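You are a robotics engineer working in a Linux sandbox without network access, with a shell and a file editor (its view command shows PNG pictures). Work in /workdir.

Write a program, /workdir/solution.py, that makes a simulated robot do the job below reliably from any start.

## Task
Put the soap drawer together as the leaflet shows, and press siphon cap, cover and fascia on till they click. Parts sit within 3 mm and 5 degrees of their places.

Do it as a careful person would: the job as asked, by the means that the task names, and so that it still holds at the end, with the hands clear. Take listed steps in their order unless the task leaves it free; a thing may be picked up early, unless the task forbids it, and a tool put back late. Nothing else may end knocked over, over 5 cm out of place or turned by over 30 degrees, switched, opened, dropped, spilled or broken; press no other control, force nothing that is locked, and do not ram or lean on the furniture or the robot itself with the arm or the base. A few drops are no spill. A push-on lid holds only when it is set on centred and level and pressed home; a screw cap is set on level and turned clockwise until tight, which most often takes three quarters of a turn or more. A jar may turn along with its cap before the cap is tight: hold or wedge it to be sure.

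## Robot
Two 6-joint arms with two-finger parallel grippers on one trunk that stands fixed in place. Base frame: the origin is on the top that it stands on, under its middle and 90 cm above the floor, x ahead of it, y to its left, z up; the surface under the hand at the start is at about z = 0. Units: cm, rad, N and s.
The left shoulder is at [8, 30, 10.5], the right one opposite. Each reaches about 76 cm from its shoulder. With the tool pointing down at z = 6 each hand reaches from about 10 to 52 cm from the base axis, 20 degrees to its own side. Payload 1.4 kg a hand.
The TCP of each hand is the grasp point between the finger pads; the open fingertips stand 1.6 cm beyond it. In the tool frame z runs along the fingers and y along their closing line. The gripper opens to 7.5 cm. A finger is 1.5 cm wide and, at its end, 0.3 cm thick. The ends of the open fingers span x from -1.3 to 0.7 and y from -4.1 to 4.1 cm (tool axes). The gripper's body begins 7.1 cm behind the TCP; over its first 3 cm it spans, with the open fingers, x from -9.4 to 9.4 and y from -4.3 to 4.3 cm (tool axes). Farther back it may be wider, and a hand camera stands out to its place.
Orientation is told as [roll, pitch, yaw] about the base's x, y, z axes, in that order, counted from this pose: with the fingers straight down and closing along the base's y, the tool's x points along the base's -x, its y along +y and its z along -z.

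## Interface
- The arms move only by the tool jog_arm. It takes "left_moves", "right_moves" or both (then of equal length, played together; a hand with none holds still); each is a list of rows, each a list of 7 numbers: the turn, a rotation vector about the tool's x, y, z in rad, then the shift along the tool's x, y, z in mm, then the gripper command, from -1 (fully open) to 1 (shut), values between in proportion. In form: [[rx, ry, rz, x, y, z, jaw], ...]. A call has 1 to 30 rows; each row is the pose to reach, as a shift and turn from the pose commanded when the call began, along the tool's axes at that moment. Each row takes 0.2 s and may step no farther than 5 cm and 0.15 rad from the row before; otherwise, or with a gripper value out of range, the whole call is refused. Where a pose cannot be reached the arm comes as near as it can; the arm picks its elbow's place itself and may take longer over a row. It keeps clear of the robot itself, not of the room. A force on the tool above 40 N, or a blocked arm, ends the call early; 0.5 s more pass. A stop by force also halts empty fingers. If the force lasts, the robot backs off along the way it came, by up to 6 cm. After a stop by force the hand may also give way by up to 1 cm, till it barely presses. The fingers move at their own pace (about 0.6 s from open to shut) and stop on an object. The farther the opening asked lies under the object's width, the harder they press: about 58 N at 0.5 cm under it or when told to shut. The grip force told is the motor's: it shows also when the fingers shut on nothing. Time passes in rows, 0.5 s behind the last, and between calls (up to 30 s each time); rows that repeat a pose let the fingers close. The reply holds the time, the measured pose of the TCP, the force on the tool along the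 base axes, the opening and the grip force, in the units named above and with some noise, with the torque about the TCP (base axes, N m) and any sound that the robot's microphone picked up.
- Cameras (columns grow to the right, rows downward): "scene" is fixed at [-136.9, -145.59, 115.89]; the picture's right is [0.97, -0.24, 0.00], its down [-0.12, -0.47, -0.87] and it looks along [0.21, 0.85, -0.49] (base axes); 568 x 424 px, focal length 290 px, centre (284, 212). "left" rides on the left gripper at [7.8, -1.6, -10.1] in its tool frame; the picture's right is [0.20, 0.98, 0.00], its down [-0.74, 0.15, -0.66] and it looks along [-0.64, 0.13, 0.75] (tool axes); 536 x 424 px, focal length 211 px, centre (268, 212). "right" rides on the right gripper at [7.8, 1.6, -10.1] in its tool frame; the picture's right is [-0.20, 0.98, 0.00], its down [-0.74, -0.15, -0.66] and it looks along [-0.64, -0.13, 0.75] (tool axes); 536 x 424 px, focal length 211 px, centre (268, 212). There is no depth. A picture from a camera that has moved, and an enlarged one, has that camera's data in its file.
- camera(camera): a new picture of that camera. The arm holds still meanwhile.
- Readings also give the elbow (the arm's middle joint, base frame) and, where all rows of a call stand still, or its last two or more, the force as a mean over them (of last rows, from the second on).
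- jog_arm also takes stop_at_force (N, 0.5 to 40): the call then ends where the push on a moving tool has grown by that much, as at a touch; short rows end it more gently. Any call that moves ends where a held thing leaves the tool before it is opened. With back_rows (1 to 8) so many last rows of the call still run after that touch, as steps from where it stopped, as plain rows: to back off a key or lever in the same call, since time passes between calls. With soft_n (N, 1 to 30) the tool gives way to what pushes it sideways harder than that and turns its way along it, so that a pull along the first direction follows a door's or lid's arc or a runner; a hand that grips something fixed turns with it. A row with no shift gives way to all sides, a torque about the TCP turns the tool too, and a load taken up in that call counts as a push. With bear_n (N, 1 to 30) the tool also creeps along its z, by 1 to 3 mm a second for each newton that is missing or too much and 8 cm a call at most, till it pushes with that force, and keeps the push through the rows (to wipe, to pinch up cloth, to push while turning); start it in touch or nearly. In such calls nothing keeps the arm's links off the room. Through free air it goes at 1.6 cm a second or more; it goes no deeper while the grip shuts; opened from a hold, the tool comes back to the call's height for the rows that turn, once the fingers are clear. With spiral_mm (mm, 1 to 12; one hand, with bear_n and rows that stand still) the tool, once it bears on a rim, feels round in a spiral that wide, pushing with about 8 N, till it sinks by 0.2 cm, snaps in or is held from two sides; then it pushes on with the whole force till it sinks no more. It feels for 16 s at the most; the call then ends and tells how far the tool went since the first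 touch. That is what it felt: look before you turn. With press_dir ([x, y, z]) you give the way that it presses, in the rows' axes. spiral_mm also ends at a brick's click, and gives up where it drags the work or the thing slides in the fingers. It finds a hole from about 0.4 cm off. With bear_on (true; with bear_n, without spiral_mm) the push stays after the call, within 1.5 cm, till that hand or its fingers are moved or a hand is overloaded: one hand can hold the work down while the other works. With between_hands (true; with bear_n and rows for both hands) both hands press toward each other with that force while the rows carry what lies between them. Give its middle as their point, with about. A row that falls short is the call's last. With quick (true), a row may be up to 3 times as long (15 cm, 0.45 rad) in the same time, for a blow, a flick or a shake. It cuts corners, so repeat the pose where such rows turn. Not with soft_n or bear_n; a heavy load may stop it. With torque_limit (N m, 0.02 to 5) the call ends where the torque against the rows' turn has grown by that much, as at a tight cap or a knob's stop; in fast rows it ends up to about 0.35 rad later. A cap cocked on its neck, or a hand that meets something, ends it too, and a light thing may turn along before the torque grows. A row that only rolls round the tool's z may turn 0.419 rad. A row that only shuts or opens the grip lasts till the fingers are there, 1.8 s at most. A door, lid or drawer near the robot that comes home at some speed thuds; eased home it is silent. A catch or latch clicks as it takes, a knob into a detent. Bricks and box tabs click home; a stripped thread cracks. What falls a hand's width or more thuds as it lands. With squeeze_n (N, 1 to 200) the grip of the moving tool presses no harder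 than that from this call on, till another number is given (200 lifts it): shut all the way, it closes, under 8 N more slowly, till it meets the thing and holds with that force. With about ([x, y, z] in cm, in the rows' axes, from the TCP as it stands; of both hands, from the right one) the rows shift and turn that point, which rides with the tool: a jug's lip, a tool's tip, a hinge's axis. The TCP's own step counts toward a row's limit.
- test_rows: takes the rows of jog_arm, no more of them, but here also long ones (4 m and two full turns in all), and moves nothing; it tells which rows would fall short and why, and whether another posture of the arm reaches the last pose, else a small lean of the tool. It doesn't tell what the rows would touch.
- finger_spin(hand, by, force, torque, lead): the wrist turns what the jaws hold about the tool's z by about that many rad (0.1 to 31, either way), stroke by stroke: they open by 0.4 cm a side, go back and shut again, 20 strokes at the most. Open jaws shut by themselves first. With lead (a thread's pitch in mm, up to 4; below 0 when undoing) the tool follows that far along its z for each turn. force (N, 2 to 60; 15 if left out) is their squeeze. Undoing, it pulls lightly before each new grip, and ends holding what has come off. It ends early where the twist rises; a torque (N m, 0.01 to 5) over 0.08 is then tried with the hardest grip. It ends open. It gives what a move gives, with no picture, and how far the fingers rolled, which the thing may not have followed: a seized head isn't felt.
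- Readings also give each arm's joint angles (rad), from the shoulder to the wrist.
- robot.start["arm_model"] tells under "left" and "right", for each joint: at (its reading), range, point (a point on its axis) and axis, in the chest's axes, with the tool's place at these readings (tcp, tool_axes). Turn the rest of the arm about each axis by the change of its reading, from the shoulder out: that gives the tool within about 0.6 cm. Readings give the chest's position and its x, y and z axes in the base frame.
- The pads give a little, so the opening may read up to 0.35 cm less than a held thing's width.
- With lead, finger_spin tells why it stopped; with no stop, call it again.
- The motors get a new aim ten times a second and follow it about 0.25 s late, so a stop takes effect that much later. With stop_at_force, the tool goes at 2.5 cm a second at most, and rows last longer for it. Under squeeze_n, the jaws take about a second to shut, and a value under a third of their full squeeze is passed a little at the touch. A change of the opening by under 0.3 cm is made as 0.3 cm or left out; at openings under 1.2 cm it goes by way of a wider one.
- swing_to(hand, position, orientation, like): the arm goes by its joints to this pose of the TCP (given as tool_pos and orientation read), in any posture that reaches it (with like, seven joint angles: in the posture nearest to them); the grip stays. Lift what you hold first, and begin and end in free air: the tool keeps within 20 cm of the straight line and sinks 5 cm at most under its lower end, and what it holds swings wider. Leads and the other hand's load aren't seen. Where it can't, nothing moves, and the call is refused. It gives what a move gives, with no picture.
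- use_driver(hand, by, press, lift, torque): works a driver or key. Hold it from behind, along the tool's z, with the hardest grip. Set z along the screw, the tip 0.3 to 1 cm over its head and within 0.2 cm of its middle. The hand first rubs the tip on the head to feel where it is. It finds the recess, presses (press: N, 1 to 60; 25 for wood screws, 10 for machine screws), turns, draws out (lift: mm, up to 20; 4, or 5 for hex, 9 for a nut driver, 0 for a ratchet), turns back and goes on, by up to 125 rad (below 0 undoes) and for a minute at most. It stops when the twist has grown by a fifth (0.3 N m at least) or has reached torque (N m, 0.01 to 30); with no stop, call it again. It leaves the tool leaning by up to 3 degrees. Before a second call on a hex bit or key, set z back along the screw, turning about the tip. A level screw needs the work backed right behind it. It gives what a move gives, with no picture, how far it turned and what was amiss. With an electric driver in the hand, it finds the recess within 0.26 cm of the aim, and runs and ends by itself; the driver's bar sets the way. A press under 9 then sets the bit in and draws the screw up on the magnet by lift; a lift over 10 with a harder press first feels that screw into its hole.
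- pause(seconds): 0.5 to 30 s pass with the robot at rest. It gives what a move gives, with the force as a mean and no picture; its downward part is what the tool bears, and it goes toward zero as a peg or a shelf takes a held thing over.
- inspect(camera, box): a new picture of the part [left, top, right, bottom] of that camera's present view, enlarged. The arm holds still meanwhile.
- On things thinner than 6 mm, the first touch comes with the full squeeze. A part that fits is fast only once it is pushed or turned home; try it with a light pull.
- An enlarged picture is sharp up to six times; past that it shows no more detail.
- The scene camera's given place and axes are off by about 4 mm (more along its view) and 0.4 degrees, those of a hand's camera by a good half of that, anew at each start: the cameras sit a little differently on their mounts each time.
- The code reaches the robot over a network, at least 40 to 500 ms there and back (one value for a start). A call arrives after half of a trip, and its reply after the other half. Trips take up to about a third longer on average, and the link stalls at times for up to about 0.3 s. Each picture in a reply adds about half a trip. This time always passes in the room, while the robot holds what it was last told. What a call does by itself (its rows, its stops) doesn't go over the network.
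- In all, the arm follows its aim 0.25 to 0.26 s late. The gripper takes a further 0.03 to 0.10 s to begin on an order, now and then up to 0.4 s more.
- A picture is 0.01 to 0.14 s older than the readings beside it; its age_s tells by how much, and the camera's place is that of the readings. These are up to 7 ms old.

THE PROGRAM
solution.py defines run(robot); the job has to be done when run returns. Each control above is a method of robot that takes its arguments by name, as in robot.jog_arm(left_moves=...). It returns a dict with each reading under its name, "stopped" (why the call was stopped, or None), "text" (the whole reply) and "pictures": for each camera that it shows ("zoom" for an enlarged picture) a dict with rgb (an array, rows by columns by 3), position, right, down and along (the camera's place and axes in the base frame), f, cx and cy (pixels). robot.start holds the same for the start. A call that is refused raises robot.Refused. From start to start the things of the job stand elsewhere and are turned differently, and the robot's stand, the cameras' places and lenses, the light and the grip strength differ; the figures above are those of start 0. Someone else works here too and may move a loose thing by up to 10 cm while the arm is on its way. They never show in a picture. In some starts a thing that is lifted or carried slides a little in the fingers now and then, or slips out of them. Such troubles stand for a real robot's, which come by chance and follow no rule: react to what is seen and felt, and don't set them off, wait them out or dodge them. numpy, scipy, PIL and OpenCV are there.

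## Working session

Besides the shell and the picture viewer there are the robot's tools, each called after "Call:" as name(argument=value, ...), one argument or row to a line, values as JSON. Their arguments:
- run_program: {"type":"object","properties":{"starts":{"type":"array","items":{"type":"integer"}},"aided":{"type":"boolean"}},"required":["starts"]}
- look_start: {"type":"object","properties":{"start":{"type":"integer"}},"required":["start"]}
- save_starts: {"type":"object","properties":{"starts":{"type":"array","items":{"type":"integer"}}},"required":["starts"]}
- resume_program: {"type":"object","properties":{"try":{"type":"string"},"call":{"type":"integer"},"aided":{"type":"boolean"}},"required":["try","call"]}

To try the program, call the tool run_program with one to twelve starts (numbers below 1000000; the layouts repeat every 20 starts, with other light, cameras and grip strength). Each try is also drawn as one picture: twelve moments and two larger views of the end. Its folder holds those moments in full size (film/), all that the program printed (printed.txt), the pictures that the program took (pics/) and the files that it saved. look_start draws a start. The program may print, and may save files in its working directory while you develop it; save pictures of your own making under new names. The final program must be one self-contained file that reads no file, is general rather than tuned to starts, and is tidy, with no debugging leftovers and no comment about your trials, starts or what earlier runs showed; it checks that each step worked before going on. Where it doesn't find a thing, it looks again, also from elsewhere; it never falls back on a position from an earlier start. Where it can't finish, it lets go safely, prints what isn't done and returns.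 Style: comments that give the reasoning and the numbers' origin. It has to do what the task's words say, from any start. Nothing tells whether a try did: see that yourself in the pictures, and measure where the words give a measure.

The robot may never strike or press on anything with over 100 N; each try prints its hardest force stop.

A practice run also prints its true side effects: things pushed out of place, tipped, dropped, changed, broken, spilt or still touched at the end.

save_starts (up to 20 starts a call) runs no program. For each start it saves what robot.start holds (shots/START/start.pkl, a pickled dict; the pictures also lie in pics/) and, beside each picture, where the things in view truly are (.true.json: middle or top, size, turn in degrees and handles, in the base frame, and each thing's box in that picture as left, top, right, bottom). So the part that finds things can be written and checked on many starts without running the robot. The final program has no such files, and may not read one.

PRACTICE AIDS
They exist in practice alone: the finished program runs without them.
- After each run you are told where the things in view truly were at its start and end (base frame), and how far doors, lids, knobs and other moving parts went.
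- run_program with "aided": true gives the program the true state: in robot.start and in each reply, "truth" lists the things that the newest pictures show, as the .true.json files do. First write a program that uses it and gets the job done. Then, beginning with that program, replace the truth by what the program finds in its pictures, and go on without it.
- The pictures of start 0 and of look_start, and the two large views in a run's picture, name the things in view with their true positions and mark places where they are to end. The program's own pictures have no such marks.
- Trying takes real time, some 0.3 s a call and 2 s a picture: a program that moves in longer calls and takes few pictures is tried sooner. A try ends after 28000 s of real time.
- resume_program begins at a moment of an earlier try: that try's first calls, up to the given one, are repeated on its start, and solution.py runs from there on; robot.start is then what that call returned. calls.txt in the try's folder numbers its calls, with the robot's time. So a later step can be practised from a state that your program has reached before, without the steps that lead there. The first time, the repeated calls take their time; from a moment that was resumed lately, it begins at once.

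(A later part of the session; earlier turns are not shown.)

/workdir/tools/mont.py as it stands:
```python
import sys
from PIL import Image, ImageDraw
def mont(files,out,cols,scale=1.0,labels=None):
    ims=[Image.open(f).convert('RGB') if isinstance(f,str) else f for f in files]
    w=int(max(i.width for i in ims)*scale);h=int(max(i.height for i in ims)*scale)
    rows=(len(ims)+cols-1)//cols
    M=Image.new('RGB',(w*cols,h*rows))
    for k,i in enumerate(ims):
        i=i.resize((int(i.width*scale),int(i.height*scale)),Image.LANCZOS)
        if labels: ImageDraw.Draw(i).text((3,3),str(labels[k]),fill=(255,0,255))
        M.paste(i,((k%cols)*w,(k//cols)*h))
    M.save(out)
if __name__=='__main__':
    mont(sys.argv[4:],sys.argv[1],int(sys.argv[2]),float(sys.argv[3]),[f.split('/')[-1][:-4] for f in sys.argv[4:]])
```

```bash
cd /workdir && cat src/d_vision.py
```

```text
# ---------------------------------------------------------------------------------- pictures

def ramp(value, low, high):
    return np.clip((value - low) / (high - low), 0, 1)


def balance(data):
    """Gains that give the green board one colour, whatever the light and the camera; None if it isn't in view."""
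    picture = Picture(data)
    board = picture.rgb[picture.cue("green") > 0.7]
    return (62, 80, 64) / np.median(board, axis=0) if len(board) > 8000 else None


class Picture:
    def __init__(self, data, gains=None):
        self.rgb = cv2.GaussianBlur(np.float32(data["rgb"] * (1 if gains is None else gains)), (0, 0), 0.7)
        self.f = data["f"]
        self.centre = np.array([data["cx"], data["cy"]]) - 0.5  # pixel indices name pixel centres
        self.size = np.array(self.rgb.shape[1::-1])
        self.cues = {}

    def project(self, points):
        return self.centre + self.f * points[..., :2] / np.maximum(points[..., 2:], 1e-3)

    def ray(self, pixel):
        return unit(np.r_[(np.asarray(pixel) - self.centre) / self.f, 1])

    def holds(self, points, margin=0):
        at = self.project(points)
        return ((at > margin) & (at < self.size - 1 - margin)).all(-1)

    def cue(self, colour):
        """From 0 to 1: how well each pixel has that colour. Ratios of channels hardly change with the light."""
        if colour not in self.cues:
            r, g, b = np.log(cv2.GaussianBlur(self.rgb, (0, 0), 0.8) + 8).transpose(2, 0, 1)
            green = np.minimum(g - r, g - b + 0.06)
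            if colour == "blue":
                out = ramp(b - r, 0.35, 0.75) * ramp(b - g, 0.0, 0.2)
            elif colour == "yellow":
                out = ramp(g - b, 0.4, 0.85) * ramp(r - g, -0.12, 0.0)
            elif colour == "green":
                out = ramp(green, 0.05, 0.15) * ramp(b - g, 0.1, 0.0)
            elif colour == "mint":  # the board's hue, but about twice as bright
                out = ramp(green, 0.03, 0.12) * ramp(b - g, 0.1, 0.0) * (0.4 + 0.6 * ramp(g, 4.5, 5.15))
            else:  # black
                out = ramp(g - (r + b) / 2, 0.16, 0.06) * ramp(r - b, 0.3, 0.15) * ramp(g, 5.1, 4.6) * ramp(b - r, 0.6, 0.4)
            self.cues[colour] = out.astype(np.float32)
        return self.cues[colour]

    def edges(self, at, normals, crease, reach, colour):
        """Along each normal, the three clearest edges of a thing of that colour: how far off, and how clear."""
        steps = np.arange(-reach - 2, reach + 2.01, 0.5)
        line = at[:, None] + steps[None, :, None] * normals[:, None]
        across = normals[:, None, ::-1] * (1, -1)

        def sample(image):
            return sum(cv2.remap(image, (line + k * across).astype(np.float32), None, cv2.INTER_CUBIC,
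                                 borderMode=cv2.BORDER_REPLICATE) for k in (-1.5, 0, 1.5)) / 3

        rgb = sample(self.rgb)
        drop = rgb[:, 3:-5] - rgb[:, 5:-3]
        if colour == "white":  # the rim is brighter than what lies behind it
            sharp = drop.mean(2)
            clear = ramp(sharp, 1.5, 12)
        else:
            sharp = np.linalg.norm(drop, axis=2)
            cue = sample(self.cue(colour))
            inside, outside = cue[:, :-8], cue[:, 8:]
            clear = ramp(sharp, 1.5, 8) * np.where(crease[:, None], 0.7 * ramp(np.maximum(inside, outside), 0.5, 0.9),
                                                   ramp(inside - outside, 0.03, 0.35))
        before, here, after = sharp[:, :-2], sharp[:, 1:-1], sharp[:, 2:]
        clear = clear[:, 1:-1] * ((here > before) & (here >= after))
        peak = steps[5:-5] + np.clip((before - after) / (4 * np.minimum(before - 2 * here + after, -1e-6)), -0.3, 0.3)
        best = np.argsort(-clear * np.abs(here) ** 0.3, axis=1)[:, :3]
        return np.take_along_axis(peak, best, 1), np.take_along_axis(clear, best, 1)


def fit(pictures, members, seen, spread, slack, others=(), prior=None, about=None):
    """Fit the edges of a rigid group, [(thing, its pose in the group)], to pictures from one camera pose.

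    seen: first guess of the group's pose in the camera, good to about slack cm. prior (or that guess)
    is believed within spread, six deviations along and about the group's axes, at about or its middle.
    Returns the pose, the share of the edges that are met in the picture, and the number of such points.
    """
    shape = members[0][0].shape
    middle = pose(shape.middle if about is None else about)
    prior, now = (seen if prior is None else prior) @ middle, seen @ middle
    belief = 1 / np.square(spread)
    scatter = np.minimum(spread, slack / 2 / np.repeat([1, np.linalg.norm(shape.high - shape.middle)], 3))
    dice = np.random.default_rng(0)
    for level, tries in ((1.0, 60), (0.4, 30), (0.15, 8), (0.0, 1), (0.0, 1)):
        found = []
        placed = {thing: now @ inv(middle) @ at for thing, at in members}
        for picture, thing in itertools.product(pictures, placed):
            hiding = [*others, *((other.shape, at) for other, at in placed.items() if other is not thing)]
            points, normals, crease = thing.shape.outline(placed[thing], picture, hiding, thing is TUB, thing.slab)
            if len(points):
                reach = np.ceil(np.clip(level * slack * picture.f / np.median(points[:, 2]), 2.5, 50))
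                slope = picture.f * np.c_[normals, -(points[:, :2] * normals).sum(1) / points[:, 2]] / points[:, 2:] @ now[:3, :3]
                found.append(np.c_[slope, np.cross(apply(inv(now), points), slope), np.full(len(points), reach),
                                   np.hstack(picture.edges(picture.project(points), normals, crease, reach, thing.colour))])
        if not found:
            return seen, 0.0, 0
        slope, reach, offsets, clear = np.split(np.concatenate(found), [6, 7, 10], axis=1)
        pull = twist(inv(now) @ prior)
        # Edges run close beside each other, so several starts settle side by side and the best is kept.
        steps = level * scatter * dice.normal(size=(tries, 6)) * (np.arange(tries) > 1)[:, None]
        tolerance = np.where(np.arange(tries) % 10, 0.1, 0.3)[:, None, None] * reach
        for narrow in (1, 1, 0.8, 0.6, 0.45, 0.3, 0.2):
            miss = offsets - (steps @ slope.T)[..., None]
            like = clear / (1 + (miss / np.maximum(narrow * tolerance, 0.7)) ** 2)
            # Neighbouring points err alike, so each counts as good to only 1.5 pixels.
            weight, aim = like.max(2) / 1.5 ** 2, offsets[np.arange(len(slope)), like.argmax(2)]
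            steps = np.linalg.solve(weight[:, None] * slope.T @ slope + np.diag(belief),
                                    (weight * aim @ slope + belief * pull)[..., None])[..., 0]
        miss = offsets - (steps @ slope.T)[..., None]
        best = np.argmax((clear / (1 + (miss / 1.5) ** 2)).max(2).sum(1) - (belief * (steps - pull) ** 2).sum(1))
        now = now @ pose(steps[best, :3], steps[best, 3:])
    # A shape that has slid along its long edges still lies on most of them, so the share is taken for
    # the direction in the picture that is held worst.
    hit = ((np.abs(miss[best]) < 1.2) & (clear > 0.2)).any(1)
    hold = unit((slope[:, :3] @ now[:3, :3].T)[:, :2])
    share = np.linalg.eigvals(np.linalg.solve(hold.T @ hold + np.eye(2), hold[hit].T @ hold[hit])).real.min()
    return now @ inv(middle), share, int(hit.sum())


def upright(at):
    return pose((at[0, 3], at[1, 3], BOARD), (0, 0, yaw_of(at)))


def tub_guesses(picture, eye, tilts):
    """Likely poses of the tub in the camera: the pattern of its rims, matched in the rims' plane."""
    cell, cells, inner = 0.3, 200, 88
    pattern = np.zeros((4, inner, inner), np.float32)  # brightness falls toward +y, -y, +x, -x

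    def index(value):
        return int(round(value / cell + inner / 2))

    for k, y in ((0, 7.5), (0, 1.6), (0, -2.7), (0, -7.2), (1, 7.2), (1, 1.3), (1, -3.0), (1, -7.5)):
        pattern[k, index(-8.8):index(11.1), index(y)] = 1
    for k, x, y0, y1 in ((2, 11.1, -7.5, 7.5), (2, -8.5, -7.5, 7.5), (2, 3.2, -2.7, 1.3), (3, 10.8, -7.5, 7.5), (3, 2.9, -2.7, 1.3)):
        pattern[k, index(x), index(y0):index(y1)] = 1
    grey = np.log(picture.rgb.min(2) + 20)
    lens = np.array([[picture.f, 0, picture.centre[0]], [0, picture.f, picture.centre[1]], [0, 0, 1]])
    grid = np.array([[cell, 0, -cells * cell / 2], [0, cell, -cells * cell / 2], [0, 0, 1]])
    ahead = eye[:2, 3] + 16 * unit(eye[:2, 2])  # the middle of what the camera sees of the board
    guesses = []
    for a, b, yaw in itertools.product(tilts, tilts, np.radians(np.arange(-33, 34, 3))):
        plane = inv(pose(eye[:3, 3], pose(turn=(a, b, 0))[:3, :3] @ eye[:3, :3])) @ pose((*ahead, BOARD + RIM), (0, 0, yaw))
        flat = cv2.warpPerspective(grey, lens @ plane[:3, [1, 0, 3]] @ grid, (cells, cells),
                                   flags=cv2.INTER_LINEAR | cv2.WARP_INVERSE_MAP, borderMode=cv2.BORDER_REPLICATE)
        dx, dy = np.gradient(flat)
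        match = sum(cv2.matchTemplate(cv2.dilate(np.clip(slope, 0, 0.12), np.ones((1, 3) if k < 2 else (3, 1))),
                                      pattern[k], cv2.TM_CCORR) for k, slope in enumerate((-dy, dy, -dx, dx)))
        best = np.array(np.unravel_index(match.argmax(), match.shape))
        guesses.append((match.max(), plane @ pose((*((best + (inner - cells) / 2) * cell), -RIM))))
    return [seen for _, seen in sorted(guesses, key=lambda g: -g[0])[:4]]


def part_guesses(picture, eye, part, others):
    """Likely poses of a part in the camera: its silhouette, laid over each patch of its colour."""
    shape = part.shape
    free = ~cv2.dilate(np.uint8(np.any([s.mask(at, picture) for s, at in others], axis=0)), np.ones((5, 5))).astype(bool)
    patches = cv2.morphologyEx(np.uint8((picture.cue(part.colour) > 0.7) & free), cv2.MORPH_OPEN, np.ones((2, 2)))
    count, labels, stats, centres = cv2.connectedComponentsWithStats(cv2.dilate(patches, np.ones((3, 3))))

    def on_board(pixel):
        ray = eye[:3, :3] @ picture.ray(pixel)
        return eye[:2, 3] + ray[:2] * (BOARD + shape.middle[2] - eye[2, 3]) / min(ray[2], -0.05)

    guesses = []
    for k in range(1, count):
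        aim = on_board(centres[k])
        if stats[k, 4] < 60 or not 12 < aim[0] < 52 or np.linalg.norm(aim - eye[:2, 3]) > 36:
            continue
        patch = (labels == k) & (patches > 0)
        for yaw in [0] if part is CAP else np.radians(np.arange(-45, 46, 9)):
            at = pose((*aim, BOARD), (0, 0, yaw))
            for _ in range(4):
                seen = inv(eye) @ at
                mask = shape.mask(seen, picture) & free
                moments = cv2.moments(np.uint8(mask), True)
                if not 0.3 < moments["m00"] / stats[k, 4] < 5:
                    break
                at[:2, 3] += aim - on_board(np.array([moments["m10"], moments["m01"]]) / moments["m00"])
            else:
                guesses.append(((mask & patch).sum() / (mask | patch).sum(), seen))
    return [seen for overlap, seen in sorted(guesses, key=lambda g: -g[0])[:4] if overlap > 0.35]
```

```bash
cd /workdir && cat src/e_hand.py
```

```text
# ---------------------------------------------------------------------------------- the arms

OPEN = 7.5
JOINTS = [0, 1, 3, 4, 5, 6]  # the third of the seven readings is no joint


class Trouble(Exception):
    """A step did not work out."""


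class Hand:
    """One arm. Its poses are in the board's true frame: the readings, corrected by joint offsets."""

    def __init__(self, robot, side, readings):
        self.robot, self.side, self.readings = robot, side, readings
        model = robot.start["arm_model"][side]
        chest = pose(robot.start["chest position"], np.transpose(robot.start["chest axes"]))
        self.zero = np.array(model["at"])[JOINTS]
        self.limits = np.array(model["range"])[JOINTS]
        self.points = apply(chest, np.array(model["point"])[JOINTS])
        self.axes = unit(np.array(model["axis"])[JOINTS] @ chest[:3, :3].T)
        self.home = chest @ pose(model["tcp"], Rotation.from_matrix(np.transpose(model["tool_axes"])).as_matrix())
        camera = robot.start["pictures"][side]
        axes = Rotation.from_matrix(np.transpose([camera[k] for k in ("right", "down", "along")])).as_matrix()
        self.mount = inv(self.read_pose()) @ pose(camera["position"], axes)  # the camera in the tool's frame
        self.gains = balance(camera)
        self.offsets = np.zeros(6)
        self.jaw = -1.0
        self.part = None  # what it holds, and that part's pose in the tool's frame
        self.held = None
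        self.snaps = 0  # clicks heard while it moved

    # -- kinematics

    def read(self, name):
        return self.readings[f"{self.side}_{name}"]

    def read_pose(self):
        return pose(self.read("tool_pos"), Rotation.from_euler("xyz", self.read("orientation")).as_matrix() @ DOWN)

    def joints(self):
        return np.array(self.read("joint angles"))[JOINTS]

    def forward(self, joints, slope=False):
        chain, axes, points = np.eye(4), [], []
        for axis, point, angle in zip(self.axes, self.points, joints - self.zero):
            axes.append(chain[:3, :3] @ axis)
            points.append(chain[:3, :3] @ point + chain[:3, 3])
            link = pose(turn=axis * angle)
            link[:3, 3] = point - link[:3, :3] @ point
            chain = chain @ link
        tool = chain @ self.home
        return (tool, np.c_[np.cross(axes, tool[:3, 3] - points), axes].T) if slope else tool

    def azimuth(self, point):
        return np.arctan2(*(point[:2] - self.points[0, :2])[::-1])

    def solve(self, target, joints=None):
        """Joint readings that put the tool at target, and the least room (rad) left to a joint's end."""
        if joints is None:  # elbow up, tool down, facing the target
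            joints = np.array([self.azimuth(target[:3, 3]) * self.axes[0, 2], 0.4, 1.4, 1.3, 1.57, 0.0])
        scale = np.array([1, 1, 1, 20, 20, 20])  # a turn counts as a shift at 20 cm
        for _ in range(30):
            tool, slope = self.forward(joints + self.offsets, True)
            miss = scale * np.r_[target[:3, 3] - tool[:3, 3], turn_of(target @ inv(tool))]
            if np.abs(miss).max() < 0.003:
                joints[5] = (joints[5] + np.pi) % (2 * np.pi) - np.pi
                return joints, np.minimum(joints - self.limits[:, 0], self.limits[:, 1] - joints).min()
            slope = scale[:, None] * slope
            step = np.linalg.solve(slope.T @ slope + 0.3 * np.eye(6), slope.T @ miss)
            joints = joints + step * min(1, 0.5 / np.abs(step).max())
        return joints, -1.0

    def leaned(self, target, joints=None):
        """Like solve; but where the wrist can't point down that high, the tool leans outward."""
        azimuth = self.azimuth(target[:3, 3])
        for lean in np.arange(0, 1.0, 0.04):
            turn = pose(turn=(lean * np.sin(azimuth), -lean * np.cos(azimuth), 0))[:3, :3]
            found, room = self.solve(pose(target[:3, 3], turn @ target[:3, :3]), None if joints is None else joints.copy())
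            if room > -1 and self.limits[3, 1] - found[3] > 0.04:
                return np.clip(found, self.limits[:, 0] + 0.03, self.limits[:, 1] - 0.03)
        raise Trouble(f"the {self.side} hand can't reach {target[:3, 3].round()}")

    def tool(self, joints=None, read=None):
        """The tool's true pose. The read pose is finer than the joint readings, so it is kept as the base."""
        joints, read = (self.joints(), self.read_pose()) if joints is None else (joints, read)
        return self.forward(joints + self.offsets) @ inv(self.forward(joints)) @ read

    def eye(self):
        return self.tool() @ self.mount

    def gripper(self):
        """The gripper's shape and its pose in the camera."""
        return fingers(round(self.read("opening"), 1)), inv(self.mount)

    # -- moving

    def jog(self, rows, **options):
        reply = self.robot.jog_arm(**{f"{self.side}_moves": [[float(v) for v in row] for row in rows]}, **options)
        self.readings.update(reply)
        self.snaps += reply["text"].count("snap")
        if self.part and ("left the tool" in (reply["stopped"] or "") or self.read("opening") < 0.4 * self.part.width):
            part, self.part = self.part, None
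            raise Trouble(f"the {part.name} slipped out of the {self.side} hand")
        return reply

    def follow(self, steps, **options):
        """Go through a list of joint readings, and let the arm settle at the last."""
        before = self.read_pose()
        steps = [self.forward(joints) for joints in steps]
        steps.append(steps[-1])
        for first in range(0, len(steps), 30):
            rows = [inv(before) @ step for step in steps[first:first + 30]]
            reply = self.jog([[*turn_of(row), *row[:3, 3] * 10, self.jaw] for row in rows], **options)
            if reply["stopped"]:
                break
            before = before @ rows[-1]
        return reply

    def line(self, targets, pace=2.0):
        """Joint readings along straight lines through the targets, at most pace cm apart."""
        steps = [self.joints()]
        here = self.tool()
        for target in targets:
            start, end = steps[-1], self.leaned(target)
            count = max(np.linalg.norm(target[:3, 3] - here[:3, 3]) / pace, np.abs(end - start)[[0, 4, 5]].sum() / 0.11,
                        np.linalg.norm(turn_of(inv(here) @ self.forward(end + self.offsets))) / 0.11)
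            for share in np.linspace(0, 1, int(count) + 2)[1:-1]:
                # The turn follows the joints, so that the wrist goes round the way it can.
                joints = start + share * (end - start)
                point = here[:3, 3] + share * (target[:3, 3] - here[:3, 3])
                steps.append(self.leaned(pose(point, self.forward(joints + self.offsets)[:3, :3]), joints))
            steps.append(end)
            here = self.forward(end + self.offsets)
        return steps[1:]

    def move(self, *targets, pace=2.0, **options):
        return self.follow(self.line(targets, pace), **options)

    def grip(self, opening):
        self.jaw = float(np.clip(1 - 2 * opening / OPEN, -1, 1))
        return self.jog([[0, 0, 0, 0, 0, 0, self.jaw]] * 2)

    # -- seeing

    def look(self, points=None, margin=0.0):
        """A picture; enlarged so that it just holds these points (camera frame) and margin cm more."""
        if points is not None:
            camera = self.robot.start["pictures"][self.side]
            size = np.array(camera["rgb"].shape[1::-1])
            depth = np.maximum(points[:, 2:], 2)
            at = (camera["cx"], camera["cy"]) + camera["f"] * points[:, :2] / depth
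            low = np.clip((at - margin * camera["f"] / depth).min(0), 0, size)
            high = np.clip((at + margin * camera["f"] / depth).max(0), 0, size)
            span = np.ceil(size * max(((high - low) / size).max(), 1 / 5.9))  # sharp up to six times
            if span[0] < 0.9 * size[0]:
                corner = np.clip((low + high - span) // 2, 0, size - span)
                reply = self.robot.inspect(camera=self.side, box=[int(v) for v in (*corner, *(corner + span))])
                return Picture(reply["pictures"]["zoom"], self.gains)
        data = self.robot.camera(camera=self.side)["pictures"][self.side]
        if self.gains is None:
            self.gains = balance(data)
        return Picture(data, self.gains)

    def find_fingertips(self):
        """The camera sits a few millimetres off on its mount; the fingertips in its picture tell by how much."""
        tips, seen = Thing("fingertips", "black", fingers(self.read("opening"), whole=False).pieces), inv(self.mount)
        picture = self.look(apply(seen, [(0.7, y, z) for y in (-4.2, 4.2) for z in (0, 1.6)]), 0.8)
        seen, share, _ = fit([picture], tips.alone, seen, [0.5] * 3 + [1e-4] * 3, 0.6)
        if share > 0.4:
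            self.mount = inv(seen)
        return share > 0.4

    def calibrate(self, groups):
        """Joint offsets under which the tub stands level, and still within each group of views.

        A view is (joint readings, read tool pose, the tub's pose in the camera). Returns the worst miss.
        """
        def misses(x):
            self.offsets = x[:6]
            errors = [twist(inv(pose((*at[:2], BOARD), (0, 0, at[2]))) @ self.tool(joints, read) @ self.mount @ seen)
                      for at, views in zip(x[6:].reshape(-1, 3), groups) for joints, read, seen in views]
            # Views agree to about 0.06 cm and 0.004 rad; the offsets are a few degrees.
            return np.r_[(np.array(errors) / ([0.06] * 3 + [0.004] * 3)).ravel(), x[:6] / 0.03]

        tubs = [self.tool(*views[0][:2]) @ self.mount @ views[0][2] for views in groups]
        result = least_squares(misses, np.r_[self.offsets, np.ravel([(*t[:2, 3], yaw_of(t)) for t in tubs])], x_scale="jac")
        return np.abs(misses(result.x)[:-6]).max()
```

```bash
cd /workdir && cat src/f_job.py
```

```text
# ---------------------------------------------------------------------------------- the scene

# How well a pose is known before a picture is fitted: deviations along and about the thing's axes.
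RESTING = [2.0, 2.0, 0.15, 0.015, 0.015, 0.3]  # a part on the board; calibration leaves about a degree
LEVEL = [2.0, 2.0, 0.4, 0.025, 0.025, 0.3]  # the tub's outline tells more than the calibration does
UNSURE = [3.0, 3.0, 2.0, 0.08, 0.08, 0.3]  # the same before calibration
TRAVEL = 14.0  # at this height the fingertips pass 3 cm over the finished drawer


def pointing(point, yaw=0.0, pitch=0.0):
    """Tool pose: fingers down, turned by yaw; a pitch below 0 points them away from the camera."""
    return pose(point, Rotation.from_euler("yz", (pitch, yaw)).as_matrix() @ DOWN)


class Scene:
    """What is known of where things are, and the looking that it takes."""

    def __init__(self, robot):
        readings = dict(robot.start)
        self.hands = [Hand(robot, side, readings) for side in ("left", "right")]
        self.where = {}  # last seen poses of the tub and the loose parts
        self.home = {}  # poses, in the tub, of the parts that are in place
        self.overviews = []  # (picture, the camera's pose), to tell where the board is bare

    def things(self, *skip):
        found = {**self.where, **{part: self.where[TUB] @ at for part, at in self.home.items()}}
        return {thing: at for thing, at in found.items() if thing not in skip}

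    def match(self, hand, thing, pictures, seen, spread, slack, **options):
        """Fit a thing to a hand's pictures, minding all that may hide it; the tub counts with its parts."""
        members = thing.alone + (list(self.home.items()) if thing is TUB else [])
        others = [hand.gripper()] + [(other.shape, inv(hand.eye()) @ at) for other, at in self.things(*dict(members)).items()]
        if hand.part not in (None, thing):
            others.append((hand.part.shape, inv(hand.mount) @ hand.held))
        return fit(pictures, members, seen, spread, slack, others, **options)

    def track(self, hand, thing, spread=None, pictures=None):
        """The thing's pose as this hand sees it now, if it is about where it was; else None."""
        eye, spread = hand.eye(), spread or (LEVEL if thing is TUB else RESTING)
        guess = inv(eye) @ self.where[thing]
        pictures = pictures or [hand.look(apply(guess, thing.shape.corners), 1.2)]
        best = (guess, 0, 0)
        for slack in (0.7, 2.0):  # the two hands' frames differ by about a centimetre
            best = max(best, self.match(hand, thing, pictures, guess, spread, slack), key=lambda f: f[1] * f[2])
            if best[1] > 0.7:
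                break
        if best[1] < (0.25 if thing.slab else 0.4) or best[2] < 40:
            return None
        self.where[thing] = upright(eye @ best[0])
        return eye @ best[0]

    def search(self, hand, thing, picture=None, spread=None):
        """Look for the thing in the whole picture; its pose, or None."""
        picture, eye = picture or hand.look(), hand.eye()
        spread = spread or (LEVEL if thing is TUB else RESTING)
        if thing is TUB:
            guesses = tub_guesses(picture, eye, np.radians([-6, -3, 0, 3, 6]) if spread is UNSURE else [0])
        else:
            others = [hand.gripper()] + [(other.shape, inv(eye) @ at) for other, at in self.things(thing).items()]
            guesses = part_guesses(picture, eye, thing, others)
        fits = [self.match(hand, thing, [picture], seen, spread, 1.0) for seen in guesses]
        for seen, share, count in sorted(fits, key=lambda f: -f[1] * f[2])[:2]:
            if share > 0.4:
                picture = hand.look(apply(seen, thing.shape.corners), 0.8)
                seen, share, count = self.match(hand, thing, [picture], seen, spread, 0.5)
                whole = len(thing.shape.outline(seen, picture, inner=thing is TUB)[0])
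                if share > 0.5 and count > max(60, 0.3 * whole):
                    self.where[thing] = upright(eye @ seen)
                    return eye @ seen
        return None

    def see(self, hand, thing, spread=None, pictures=None):
        """Where the thing is, as seen from where the hand stands; None if it isn't in view."""
        at = self.track(hand, thing, spread, pictures) if thing in self.where else None
        return self.search(hand, thing, spread=spread) if at is None else at

    def lookouts(self, hand):
        """Poses from which a hand overlooks its side of the board."""
        inward = -np.sign(hand.points[0, 1])
        for azimuth, yaw in ((0.7, 0.2), (0.0, 0.0), (0.7, 0.9), (-0.6, -0.3), (1.0, 0.5), (0.2, 1.2), (0.2, -1.0)):
            point = hand.points[0, :2] + 21 * np.array([np.cos(azimuth), inward * np.sin(azimuth)])
            yield pointing((*point, 16.5), inward * yaw)

    def travel(self, hand, target):
        """Up, across and down, with an empty hand; the other one gets out of the way first."""
        for other in self.hands:
            if other is not hand and other.tool()[1, 3] / other.points[0, 1] < 0.8:
                self.park(other)
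        here = hand.tool()
        top = max(TRAVEL, min(here[2, 3], target[2, 3]))
        way = [raised(at, top - at[2, 3]) for at in (here, target) if at[2, 3] < top - 0.5]
        if hand.move(*way, target, pace=3.0)["stopped"]:
            raise Trouble(f"the {hand.side} hand met something on its way")

    def park(self, hand):
        self.travel(hand, pointing((26, hand.points[0, 1], 15.5)))

    def tub_views(self, hand):
        """Poses from which a hand sees the tub, in postures that differ as much as the arm allows."""
        inward = -np.sign(hand.points[0, 1])
        for near, far in (((33, 0.0, 14), (42, 1.0, 16)), ((30, 1.5, 15), (44, 0.5, 14)),
                          ((24, 1.2, 14), (39, 1.5, 14)), ((36, 0.8, 13), (31, 1.05, 16))):
            towards = self.where[TUB][:2, 3] - hand.points[0, :2]
            reach, yaw, height = far if np.linalg.norm(towards) > 40 else near
            towards = towards - 5 * np.array([np.cos(yaw), inward * np.sin(yaw)])
            yield pointing((*(hand.points[0, :2] + reach * unit(towards)), height), inward * yaw)

    def calibrate(self, hand):
        """Find the tub, and look at it from several postures."""
        tips = hand.find_fingertips()
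        for lookout in itertools.chain(self.tub_views(hand) if TUB in self.where else (), self.lookouts(hand)):
            self.travel(hand, lookout)
            tips = tips or hand.find_fingertips()
            tub = self.search(hand, TUB, spread=UNSURE)
            if tub is not None:
                break
        else:
            raise Trouble("the tub is nowhere to be seen")
        groups = [[]]
        for turn in range(10):
            if tub is not None:
                view = (hand.joints(), hand.read_pose(), inv(hand.eye()) @ tub)
                groups[-1].append(view)
                if hand.calibrate(groups) > 8 and len(groups[-1]) > 1:  # the tub has been moved meanwhile
                    groups.append([groups[-1].pop()])
                    hand.calibrate(groups)
                self.where[TUB] = upright(hand.eye() @ view[2])
            if sum(len(views) - 1 for views in groups) >= 4:
                break
            self.travel(hand, list(self.tub_views(hand))[turn % 4])
            tub = self.see(hand, TUB, UNSURE)

    def survey(self, parts):
        """Look around until these parts are found."""
        for part in parts:
            self.where.pop(part, None)
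        for lookouts in zip(*map(self.lookouts, self.hands)):
            for hand, lookout in zip(self.hands, lookouts):
                missing = [part for part in parts if part not in self.where]
                if not missing:
                    return
                self.travel(hand, lookout)
                picture = hand.look()
                self.overviews.append((picture, hand.eye()))
                for part in missing:
                    self.search(hand, part, picture)

    def bare(self, part, at):
        """Whether some overview shows nothing but board under and around the part, were it set down there."""
        low, high = part.shape.low[:2] - 1.8, part.shape.high[:2] + 1.8
        ground = apply(at, np.mgrid[low[0]:high[0]:0.3, low[1]:high[1]:0.3, 0:1].reshape(3, -1).T)
        for picture, eye in self.overviews:
            points = apply(inv(eye), ground)
            if picture.holds(points).all():
                columns, rows = picture.project(points).round().astype(int).T
                if (picture.cue("green")[rows, columns] < 0.3).sum() < 3:
                    return True
        return False

    def room(self, points, *skip):
        """The least gap between these points and the known things."""
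        return min(thing.shape.gap(apply(inv(at), points)) for thing, at in self.things(*skip).items())
```

```bash
cd /workdir && cat src/g_job.py; cat tools/exp2.py; cat tools/dev_tail.py; cat tools/v.py
```

```text
# ---------------------------------------------------------------------------------- the job

def grasp_of(part, yaw, pitch):
    """The tool's pose in the part's frame, with the lowest corner of the fingertips at the grip's height."""
    tool = pointing((0, 0, 0), yaw, pitch)
    pad = apply(tool, (-0.05, 0, 1.1))
    lowest = apply(tool, [(-0.42, 0, 1.6), (0.7, 0, 1.6)])[:, 2].min()
    tool[:3, 3] = part.grip - (pad[0], pad[1], lowest)
    return tool


def grasps(part):
    """The ways to hold a part, the best first."""
    if part is CAP:
        return [grasp_of(part, 0.0, pitch) for pitch in (-0.2, -0.35, -0.5)]
    return [grasp_of(part, yaw, pitch) for pitch in (0.0, -0.15, 0.15) for yaw in (-np.pi / 2, np.pi / 2)]


class Job(Scene):
    def __init__(self, robot):
        super().__init__(robot)
        self.clicked = set()

    # -- planning

    def holds(self, part, at, lift, among=None):
        """Those (hand, number of a grasp) that reach the part at that pose, and lift cm over it."""
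        ways = grasps(part)
        among = itertools.product(self.hands, range(len(ways))) if among is None else among
        return [(hand, k) for hand, k in among if all(hand.solve(raised(at, up) @ ways[k])[1] > 0.07 for up in (lift, 0))]

    def plan(self, part):
        """A hand, a grasp, and where to set the part down for a new grip; None if it can go straight in."""
        start, tub = self.where[part], self.where[TUB]
        first, last = self.holds(part, start, 2.0), self.holds(part, tub @ part.place, part.edges[0] + 0.6)
        both = [way for way in first if way in last]
        if both:
            hand, k = min(both, key=lambda way: way[1])
            return hand, grasps(part)[k], None
        spots = [pose((x, y, BOARD), (0, 0, yaw_of(tub) + turn))
                 for x in np.arange(16, 42, 2.0) for y in np.arange(-20, 54, 2.0) for turn in (0, -0.4, 0.4)]
        spots = [at for at in spots if self.room(apply(at, part.shape.skin), part) > 3.5 and self.bare(part, at)]
        best = None
        for at in sorted(spots, key=lambda at: sum(np.linalg.norm((at - end)[:2, 3]) for end in (start, tub @ part.place))):
            setting = self.holds(part, at, 2.5, first)
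            taking = setting and self.holds(part, at, 2.5, last)
            if taking:
                hand, k = min(setting, key=lambda way: way[1])
                return hand, grasps(part)[k], at
        raise Trouble(f"no grasp takes the {part.name} to its place")

    # -- handling

    def pick(self, hand, part, grasp):
        hand.grip(part.width + 3.0)
        planned = self.where[part]
        hover = planned @ grasp
        self.travel(hand, raised(hover, max(4.0, 11.0 - hover[2, 3])))
        for height in (2.6, 0.6, 0.0, None):
            at = self.see(hand, part)
            if at is None:
                del self.where[part]
            if at is None or np.linalg.norm((at - planned)[:3, 3]) > 2.5:
                raise Trouble(f"the {part.name} is not where it was")
            turn = (planned if part is CAP else self.where[part])[:3, :3]
            at = pose(apply(at, part.grip) - turn @ part.grip, turn)
            if height is not None:
                hand.move(raised(at, height) @ grasp, pace=1.0)
        hand.grip(0)
        held = inv(hand.tool()) @ at
        # The pads centre and square the part.
        across = held[:3, :3] @ ((0, 1, 0) if part is CAP else (1, 0, 0))
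        square = pose(turn=np.cross(across, (0, np.sign(across[1]), 0)))[:3, :3] @ held[:3, :3]
        hand.part, hand.held = part, pose(apply(held, part.grip) * (1, 0, 1) - square @ part.grip, square)
        hand.taken = hand.held
        del self.where[part]
        self.feel(hand)
        dbg('GRIP',part.name,hand.read('opening'),'held vs plan',twist(grasp@hand.held),true(part))
        hand.move(raised(hand.tool(), 2.0), pace=0.7)
        self.feel(hand)

    def feel(self, hand):
        """Where the part is in the hand now. Returns the enlarged picture that tells it."""
        part, guess = hand.part, inv(hand.mount) @ hand.taken
        picture = hand.look(apply(guess, part.shape.corners), 1.0)
        steady = [0.06] * 3 + [0.015, 0.015, 0.001 if part is CAP else 0.015]
        slid = [0.15, 0.1, 0.5, 0.06, 0.1, 0.001] if part is CAP else [0.12, 0.5, 0.5, 0.2, 0.02, 0.02]
        best = self.match(hand, part, [picture], guess, steady, 0.3, about=part.grip)
        other = self.match(hand, part, [picture], guess, slid, 1.0, about=part.grip)
        if other[2] > 1.4 * best[2] and other[1] > 0.4:
            best, hand.taken = other, hand.mount @ other[0]
        dbg('FEEL',part.name,'SLID' if best is other else '',twist(inv(guess)@best[0]))
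        hand.held = hand.mount @ best[0]
        return picture

    def carry(self, hand, goal):
        """Take the held part to goal (its own pose), over everything on the way but no higher."""
        part, here = hand.part, hand.tool() @ hand.held
        load = np.r_[apply(inv(hand.held), fingers(round(part.width, 1)).skin), part.shape.skin]
        count = int(max(np.linalg.norm((goal - here)[:2, 3]) / 1.5, 2))
        turn = turn_of(goal @ inv(here))
        way = [pose(here[:3, 3] + share * (goal - here)[:3, 3], pose(turn=share * turn)[:3, :3] @ here[:3, :3])
               for share in np.linspace(0, 1, count + 1)]
        heights = []
        for at in way:
            at[2, 3] = min(here[2, 3], goal[2, 3])
            while self.room(apply(at, load)) < 1.3 and at[2, 3] < 14:
                at[2, 3] += 0.5
            heights.append(at[2, 3])
        for k, at in enumerate(way):
            at[2, 3] = max(heights[max(k - 2, 0):k + 3])
        hand.move(*(at @ inv(hand.held) for at in (*way, goal)), pace=1.6)

    def let_go(self, hand, opening):
        part, hand.part = hand.part, None
        self.where[part] = hand.tool() @ hand.held
        hand.grip(part.width + opening)

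    def set_down(self, hand, spot):
        self.carry(hand, raised(spot, 2.0))
        self.feel(hand)
        hand.move(raised(spot, 0.8) @ inv(hand.held), pace=0.5)
        hand.move(raised(spot, -0.7) @ inv(hand.held), pace=0.25, stop_at_force=5)
        part = hand.part
        self.let_go(hand, 2.0)
        self.where[part] = upright(self.where[part])
        hand.move(raised(hand.tool(), 4.0), pace=1.0)

    # -- putting in

    def offset(self, hand):
        """The pose of the held part's place, and the part's pose in it, as seen in the same pictures."""
        tub = self.see(hand, TUB, pictures=[self.feel(hand), hand.look()])
        if tub is None:
            raise Trouble("the tub is not where it was")
        place = tub @ hand.part.place
        off = inv(place) @ hand.tool() @ hand.held
        dbg('OFF', hand.part.name, 'mm', off[:3, 3] * 10, 'deg', np.degrees(turn_of(off)), 'F', hand.read('contact_force'), 'true', true(hand.part), true(TUB))
        return place, off

    def lower(self, hand, aim):
        """Guide the held part down into its place, aim cm beside it; returns how high it comes to rest."""
        part = hand.part
        place, off = self.offset(hand)

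        def shift(height, **options):
            now = inv(place) @ hand.tool() @ hand.held
            return hand.move(pose(place[:3, :3] @ ((*aim, height) - now[:3, 3])) @ hand.tool(), pace=0.3, **options)

        for height in (1.4, 0.9):
            hand.move(place @ pose((*aim, part.edges[0] + height)) @ inv(hand.held), pace=0.5)
            place, off = self.offset(hand)
        for edge in part.edges:
            for _ in range(5):
                shift(edge + 0.4)
                place, off = self.offset(hand)
                if np.linalg.norm(off[:2, 3] - aim) < 0.08:
                    break
            # The joints stick and slip by a millimetre or two in a long move, so the edge is passed in short ones.
            for depth in (-0.1, 0.15, 0.4):
                shift(edge - depth)
            place, off = self.offset(hand)
            if off[2, 3] > edge - 0.1:
                break
        for _ in range(8):
            before = off[2, 3]
            stopped = shift(before - 1.8, stop_at_force=8)["stopped"]
            place, off = self.offset(hand)
            if before - off[2, 3] < 0.2 or stopped and off[2, 3] < 0.45:
                break
        return off[2, 3]

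    def install(self, hand):
        part = hand.part
        for _ in range(3):
            self.carry(hand, self.where[TUB] @ raised(part.place, RIM + 1.6 - part.place[2, 3]))
            if np.linalg.norm(self.offset(hand)[1][:2, 3]) < 2:
                break
        for aim in ((0, 0), (0, 0), (-0.15, 0), (0.15, 0), (0, 0.15), (0, -0.15)):
            height = self.lower(hand, aim)
            if height < max(0.55, part.edges[-1] - 1.5):
                break
            dbg('BLOCKED',part.name,height)
            hand.move(raised(hand.tool(), part.edges[0] + 1.8 - height), pace=0.5)
        else:
            raise Trouble(f"the {part.name} does not go in")
        self.let_go(hand, 0.6 if part is CAP else 1.5)
        hand.move(raised(hand.tool(), 4.0), pace=1.0)

    def seat(self, hand, part):
        """The part's pose in its place, from one picture of it and the tub."""
        tub = self.see(hand, TUB)
        guess = inv(hand.eye()) @ tub @ part.place
        seen, share, count = self.match(hand, part, [hand.look(apply(guess, part.shape.corners), 1.0)], guess, [0.15, 0.15, 0.3, 0.03, 0.03, 0.03], 0.6)
        off = inv(guess) @ seen
        dbg('SEAT', part.name, share, 'mm', off[:3, 3] * 10, 'deg', np.degrees(turn_of(off)), 'true', true(part), true(TUB))
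        return tub, off

    def press(self, hand, part):
        hand.grip(0)
        for height in (2.0, 0.8):
            tub, off = self.seat(hand, part)
            tool = hand.tool()
            target = pose(apply(tub @ part.place, part.button) + (0, 0, height) - tool[:3, :3] @ (0.14, 0, 1.6), tool[:3, :3])
            hand.move(target, pace=0.6)
        start = hand.tool()
        for force in (18, 26, 33):
            r = hand.move(raised(hand.tool(), -7.0), pace=0.35, stop_at_force=force)
            dbg('PRESS',force,'snap' in r['text'],hand.read('contact_force'),twist(inv(start)@hand.tool()))
            if "snap" in r["text"]: break
        hand.move(raised(hand.tool(), 5.0), pace=1.0)
        self.seat(hand, part)
def run(robot):
    job=Job(robot); L,R=job.hands
    for h in job.hands:
        p=h.tool()[:3,3]; h.move(pointing((min(p[0],26),p[1],15)))
    for h in job.hands:
        m0=h.mount.copy(); job.calibrate(h)
        dbg(h.side,'offsets',np.degrees(h.offsets),'mount',h.mount[:3,3]-m0[:3,3],'tub',twist(job.where[TUB]))
    job.survey(PARTS)
    for p,a in job.where.items(): dbg(p.name,a[:3,3],np.degrees(yaw_of(a)))
    res=[]
    for part in PARTS:
      for attempt in range(5):
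        h=L
        try:
            if part not in job.where: job.survey([part])
            if part not in job.where: print('LOST',part.name,true(part)); break
            if part is CAP: job.where[CAP]=pose(job.where[CAP][:3,3],job.where[TUB][:3,:3])
            h,g,spot=job.plan(part); dbg('PLAN',part.name,h.side,twist(g),None if spot is None else twist(spot))
            job.pick(h,part,g)
            if spot is not None: job.set_down(h,spot); continue
            n=h.snaps; job.install(h)
            if part.button and h.snaps==n: job.press(h,part)
            tub,off=job.seat(h,part); job.home[part]=part.place@pose((*off[:2,3],0),(0,0,yaw_of(off))); del job.where[part]
            dbg('END',true(part),true(TUB)); res.append(f'{part.name.split()[-1]} {h.snaps-n}'); break
        except Exception as e:
            dbg('FAIL',part.name,_tb.format_exc()[-600:]); print('FAIL',_SPY[0].n,repr(e))
            if h.part: print('still held'); return
            h.look(); h.move(raised(h.tool(),3)); h.look(); print('  now',true(part),'tool',h.tool()[:3,3])
            if 'slipped' in repr(e): break
    job.park(h); h.look(); print(*res,'| slid',sum('SLID' in l for l in _DBG),'blocked',sum('BLOCKED' in l for l in _DBG))

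# ======== development only ========
import pickle as _pk, traceback as _tb
_LOG=[]
np.set_printoptions(precision=2,suppress=True,linewidth=170)
class _Spy:
    def __init__(s,r): s._r=r; s.start=r.start; s.Refused=r.Refused; s.n=0; s.truth=r.start.get('truth'); s.last=r.start
    def __getattr__(s,name):
        f=getattr(s._r,name)
        def g(**k):
            r=f(**k); s.n+=1
            if 'truth' in r and r['truth']: s.truth=r['truth']
            if 'left_tool_pos' in r: s.last=r
            for c,p in r.get('pictures',{}).items():
                p['id']=s.n
                _LOG.append(('pic',s.n,k.get('camera'),{a:(b if a!='rgb' else cv2.imencode('.jpg',b,[1,97,cv2.IMWRITE_JPEG_SAMPLING_FACTOR,cv2.IMWRITE_JPEG_SAMPLING_FACTOR_444])[1]) for a,b in p.items()},{a:b for a,b in s.last.items() if a.startswith(('left_','right_'))},r.get('truth')))
            if name not in ('camera','inspect'):
                extra=[l for l in r['text'].split('\n') if not l.startswith(('left_','right_','time_s','chest','left joints','right joints','truth'))]
                _LOG.append(('call',s.n,name,k,{a:b for a,b in r.items() if a not in('pictures','truth')}))
                if extra: dbg('  !',name,{a:b for a,b in k.items() if 'moves' not in a},' | '.join(extra)[:400])
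            return r
        return g
_SPY=[None]
_DBG=[]
def dbg(*a): _DBG.append(f'[{_SPY[0].n}] '+' '.join(str(x) for x in a))
_P0=Picture.__init__
def _pinit(s,d,g=None):
    _P0(s,d,g); s.id=d.get('id'); _LOG.append(('gain',s.id,g))
Picture.__init__=_pinit
_fit=fit
def _nm(sh): return next((t.name for t in (TUB,*PARTS) if t.shape is sh),None) or sh.pieces
def fit(pictures,members,seen,spread,slack,others=(),prior=None,about=None):
    out=_fit(pictures,members,seen,spread,slack,others,prior,about)
    shape=members[0][0].shape; name=members[0][0].name
    _LOG.append(('fit',[p.id for p in pictures],name,[(_nm(t.shape),a) for t,a in members],seen,spread,slack,[(_nm(o),a) for o,a in others],prior,out,None,about))
    d=twist(inv(seen@pose(shape.middle))@out[0]@pose(shape.middle))
    dbg('    fit',name,[p.id for p in pictures],f'f={pictures[-1].f:.0f} slack {slack} share {out[1]:.2f} n {out[2]} moved mm',10*d[:3],'deg',np.degrees(d[3:]))
    return out
_look=Hand.look
def _lk(s,*a,**k):
    p=_look(s,*a,**k); _LOG.append(('eye',p.id,s.eye(),s.mount.copy(),s.offsets.copy())); return p
Hand.look=_lk
def true(thing):
    for t in _SPY[0].truth or ():
        if thing.name in t['name']: return f"{t['centre']} y{(t['yaw']+90+180)%360-180:.0f} t{t['tilt']}"
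_run=run
def run(robot):
    _SPY[0]=_Spy(robot)
    try: _run(_SPY[0])
    except Exception: print(_tb.format_exc()[-900:]); dbg(_tb.format_exc())
    finally:
        _pk.dump((robot.start,_LOG),open('log.pkl','wb')); open('dbg.txt','w').write('\n'.join(_DBG)+'\n')
"""viewer: v.py RUN cols scale ids...   (draws the last fits of each picture)"""
import sys,glob; sys.path.insert(0,'/workdir/tools')
exec(''.join(open(f).read() for f in sorted(glob.glob('/workdir/src/[a-z]_*.py'))))
import pickle
from mont import mont
from PIL import Image
np.set_printoptions(linewidth=200,suppress=True,precision=3)
THINGS={t.name:t for t in (TUB,*PARTS)}
def load(run):
    p=sorted(glob.glob(f'/workdir/runs/{run}/log.pkl') or glob.glob(f'/workdir/runs/{run}*/log.pkl'))[0]
    start,L=pickle.load(open(p,'rb'))
    pics={}
    for e in L:
        if e[0]=='pic' and (e[1] not in pics):
            d=dict(e[3]); d['jpg']=d.pop('rgb'); d['cam']=e[2]; d['read']=e[4]; d['truth']=e[5]; pics[e[1]]=d
    return start,L,pics
def rgb(d):
    if 'rgb' not in d: d['rgb']=cv2.imdecode(d['jpg'],1)
    return d
def thing_of(n): return THINGS[n] if isinstance(n,str) else Thing('x','black',n)
def oth(e): return [(thing_of(p).shape,a) for p,a in e[7]]
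def mem(e): return [(thing_of(p),a) for p,a in e[3]]
def items(e,T):
    m=mem(e); return [(t,T@a,oth(e)+[(u.shape,T@b) for u,b in m if u is not t]) for t,a in m]
def draw(d,its,sc=1.0,guess=(),gain=1):
    rgb(d); pic=Picture(d); im=cv2.resize(np.uint8(np.clip(d['rgb']*gain,0,255)),None,fx=sc,fy=sc,interpolation=cv2.INTER_CUBIC)
    for its,col in ((guess,(0,255,255)),(its,(255,0,0))):
        for t,T,others in its:
            pts,n,_=t.shape.outline(T,pic,others,True,t.slab)
            for u in (pic.project(pts)+.5)*sc-.5:
                x,y=int(round(u[0])),int(round(u[1])); im[y:y+1+(sc>1.2),x:x+1+(sc>1.2)]=col
    return Image.fromarray(im[::-1,::-1].copy())
def fits(L,name=None,ids=None): return [e for e in L if e[0]=='fit' and (name is None or name in e[2]) and (ids is None or e[1][-1] in ids)]
def pic(L,pics,i):
    g=[e[2] for e in L if e[0]=='gain' and e[1]==i]; return Picture(rgb(pics[i]),g[0] if g else None)
def eyeof(L,i): return [e for e in L if e[0]=='eye' and e[1]==i][0][2]
def truth(pics,i,name):
    for t in pics[i]['truth'] or ():
        if name in t['name']: return t['centre'],(t['yaw']+270)%360-180,t['tilt']
if __name__=='__main__':
    import os
    if os.path.exists('/workdir/view/a.png'): os.remove('/workdir/view/a.png')
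    start,L,pics=load(sys.argv[1]); cols=int(sys.argv[2]); sc=float(sys.argv[3]); ids=[]; raw='raw' in sys.argv; g='guess' in sys.argv
    for a in sys.argv[4:]:
        if a in('raw','guess'): continue
        if '-' in a: lo,hi=map(int,a.split('-')); ids+=[i for i in pics if lo<=i<=hi]
        elif int(a) in pics: ids.append(int(a))
    ims=[]
    for i in ids:
        last={}
        for e in L:
            if e[0]=='fit' and i in e[1] and not raw: last[e[2]]=e
        ims.append(draw(pics[i],sum((items(e,e[9][0]) for e in last.values()),[]),sc,sum((items(e,e[4]) for e in last.values()),[]) if g else ()))
    mont(ims,'/workdir/view/a.png',cols,1.0,ids); print(ids)
```

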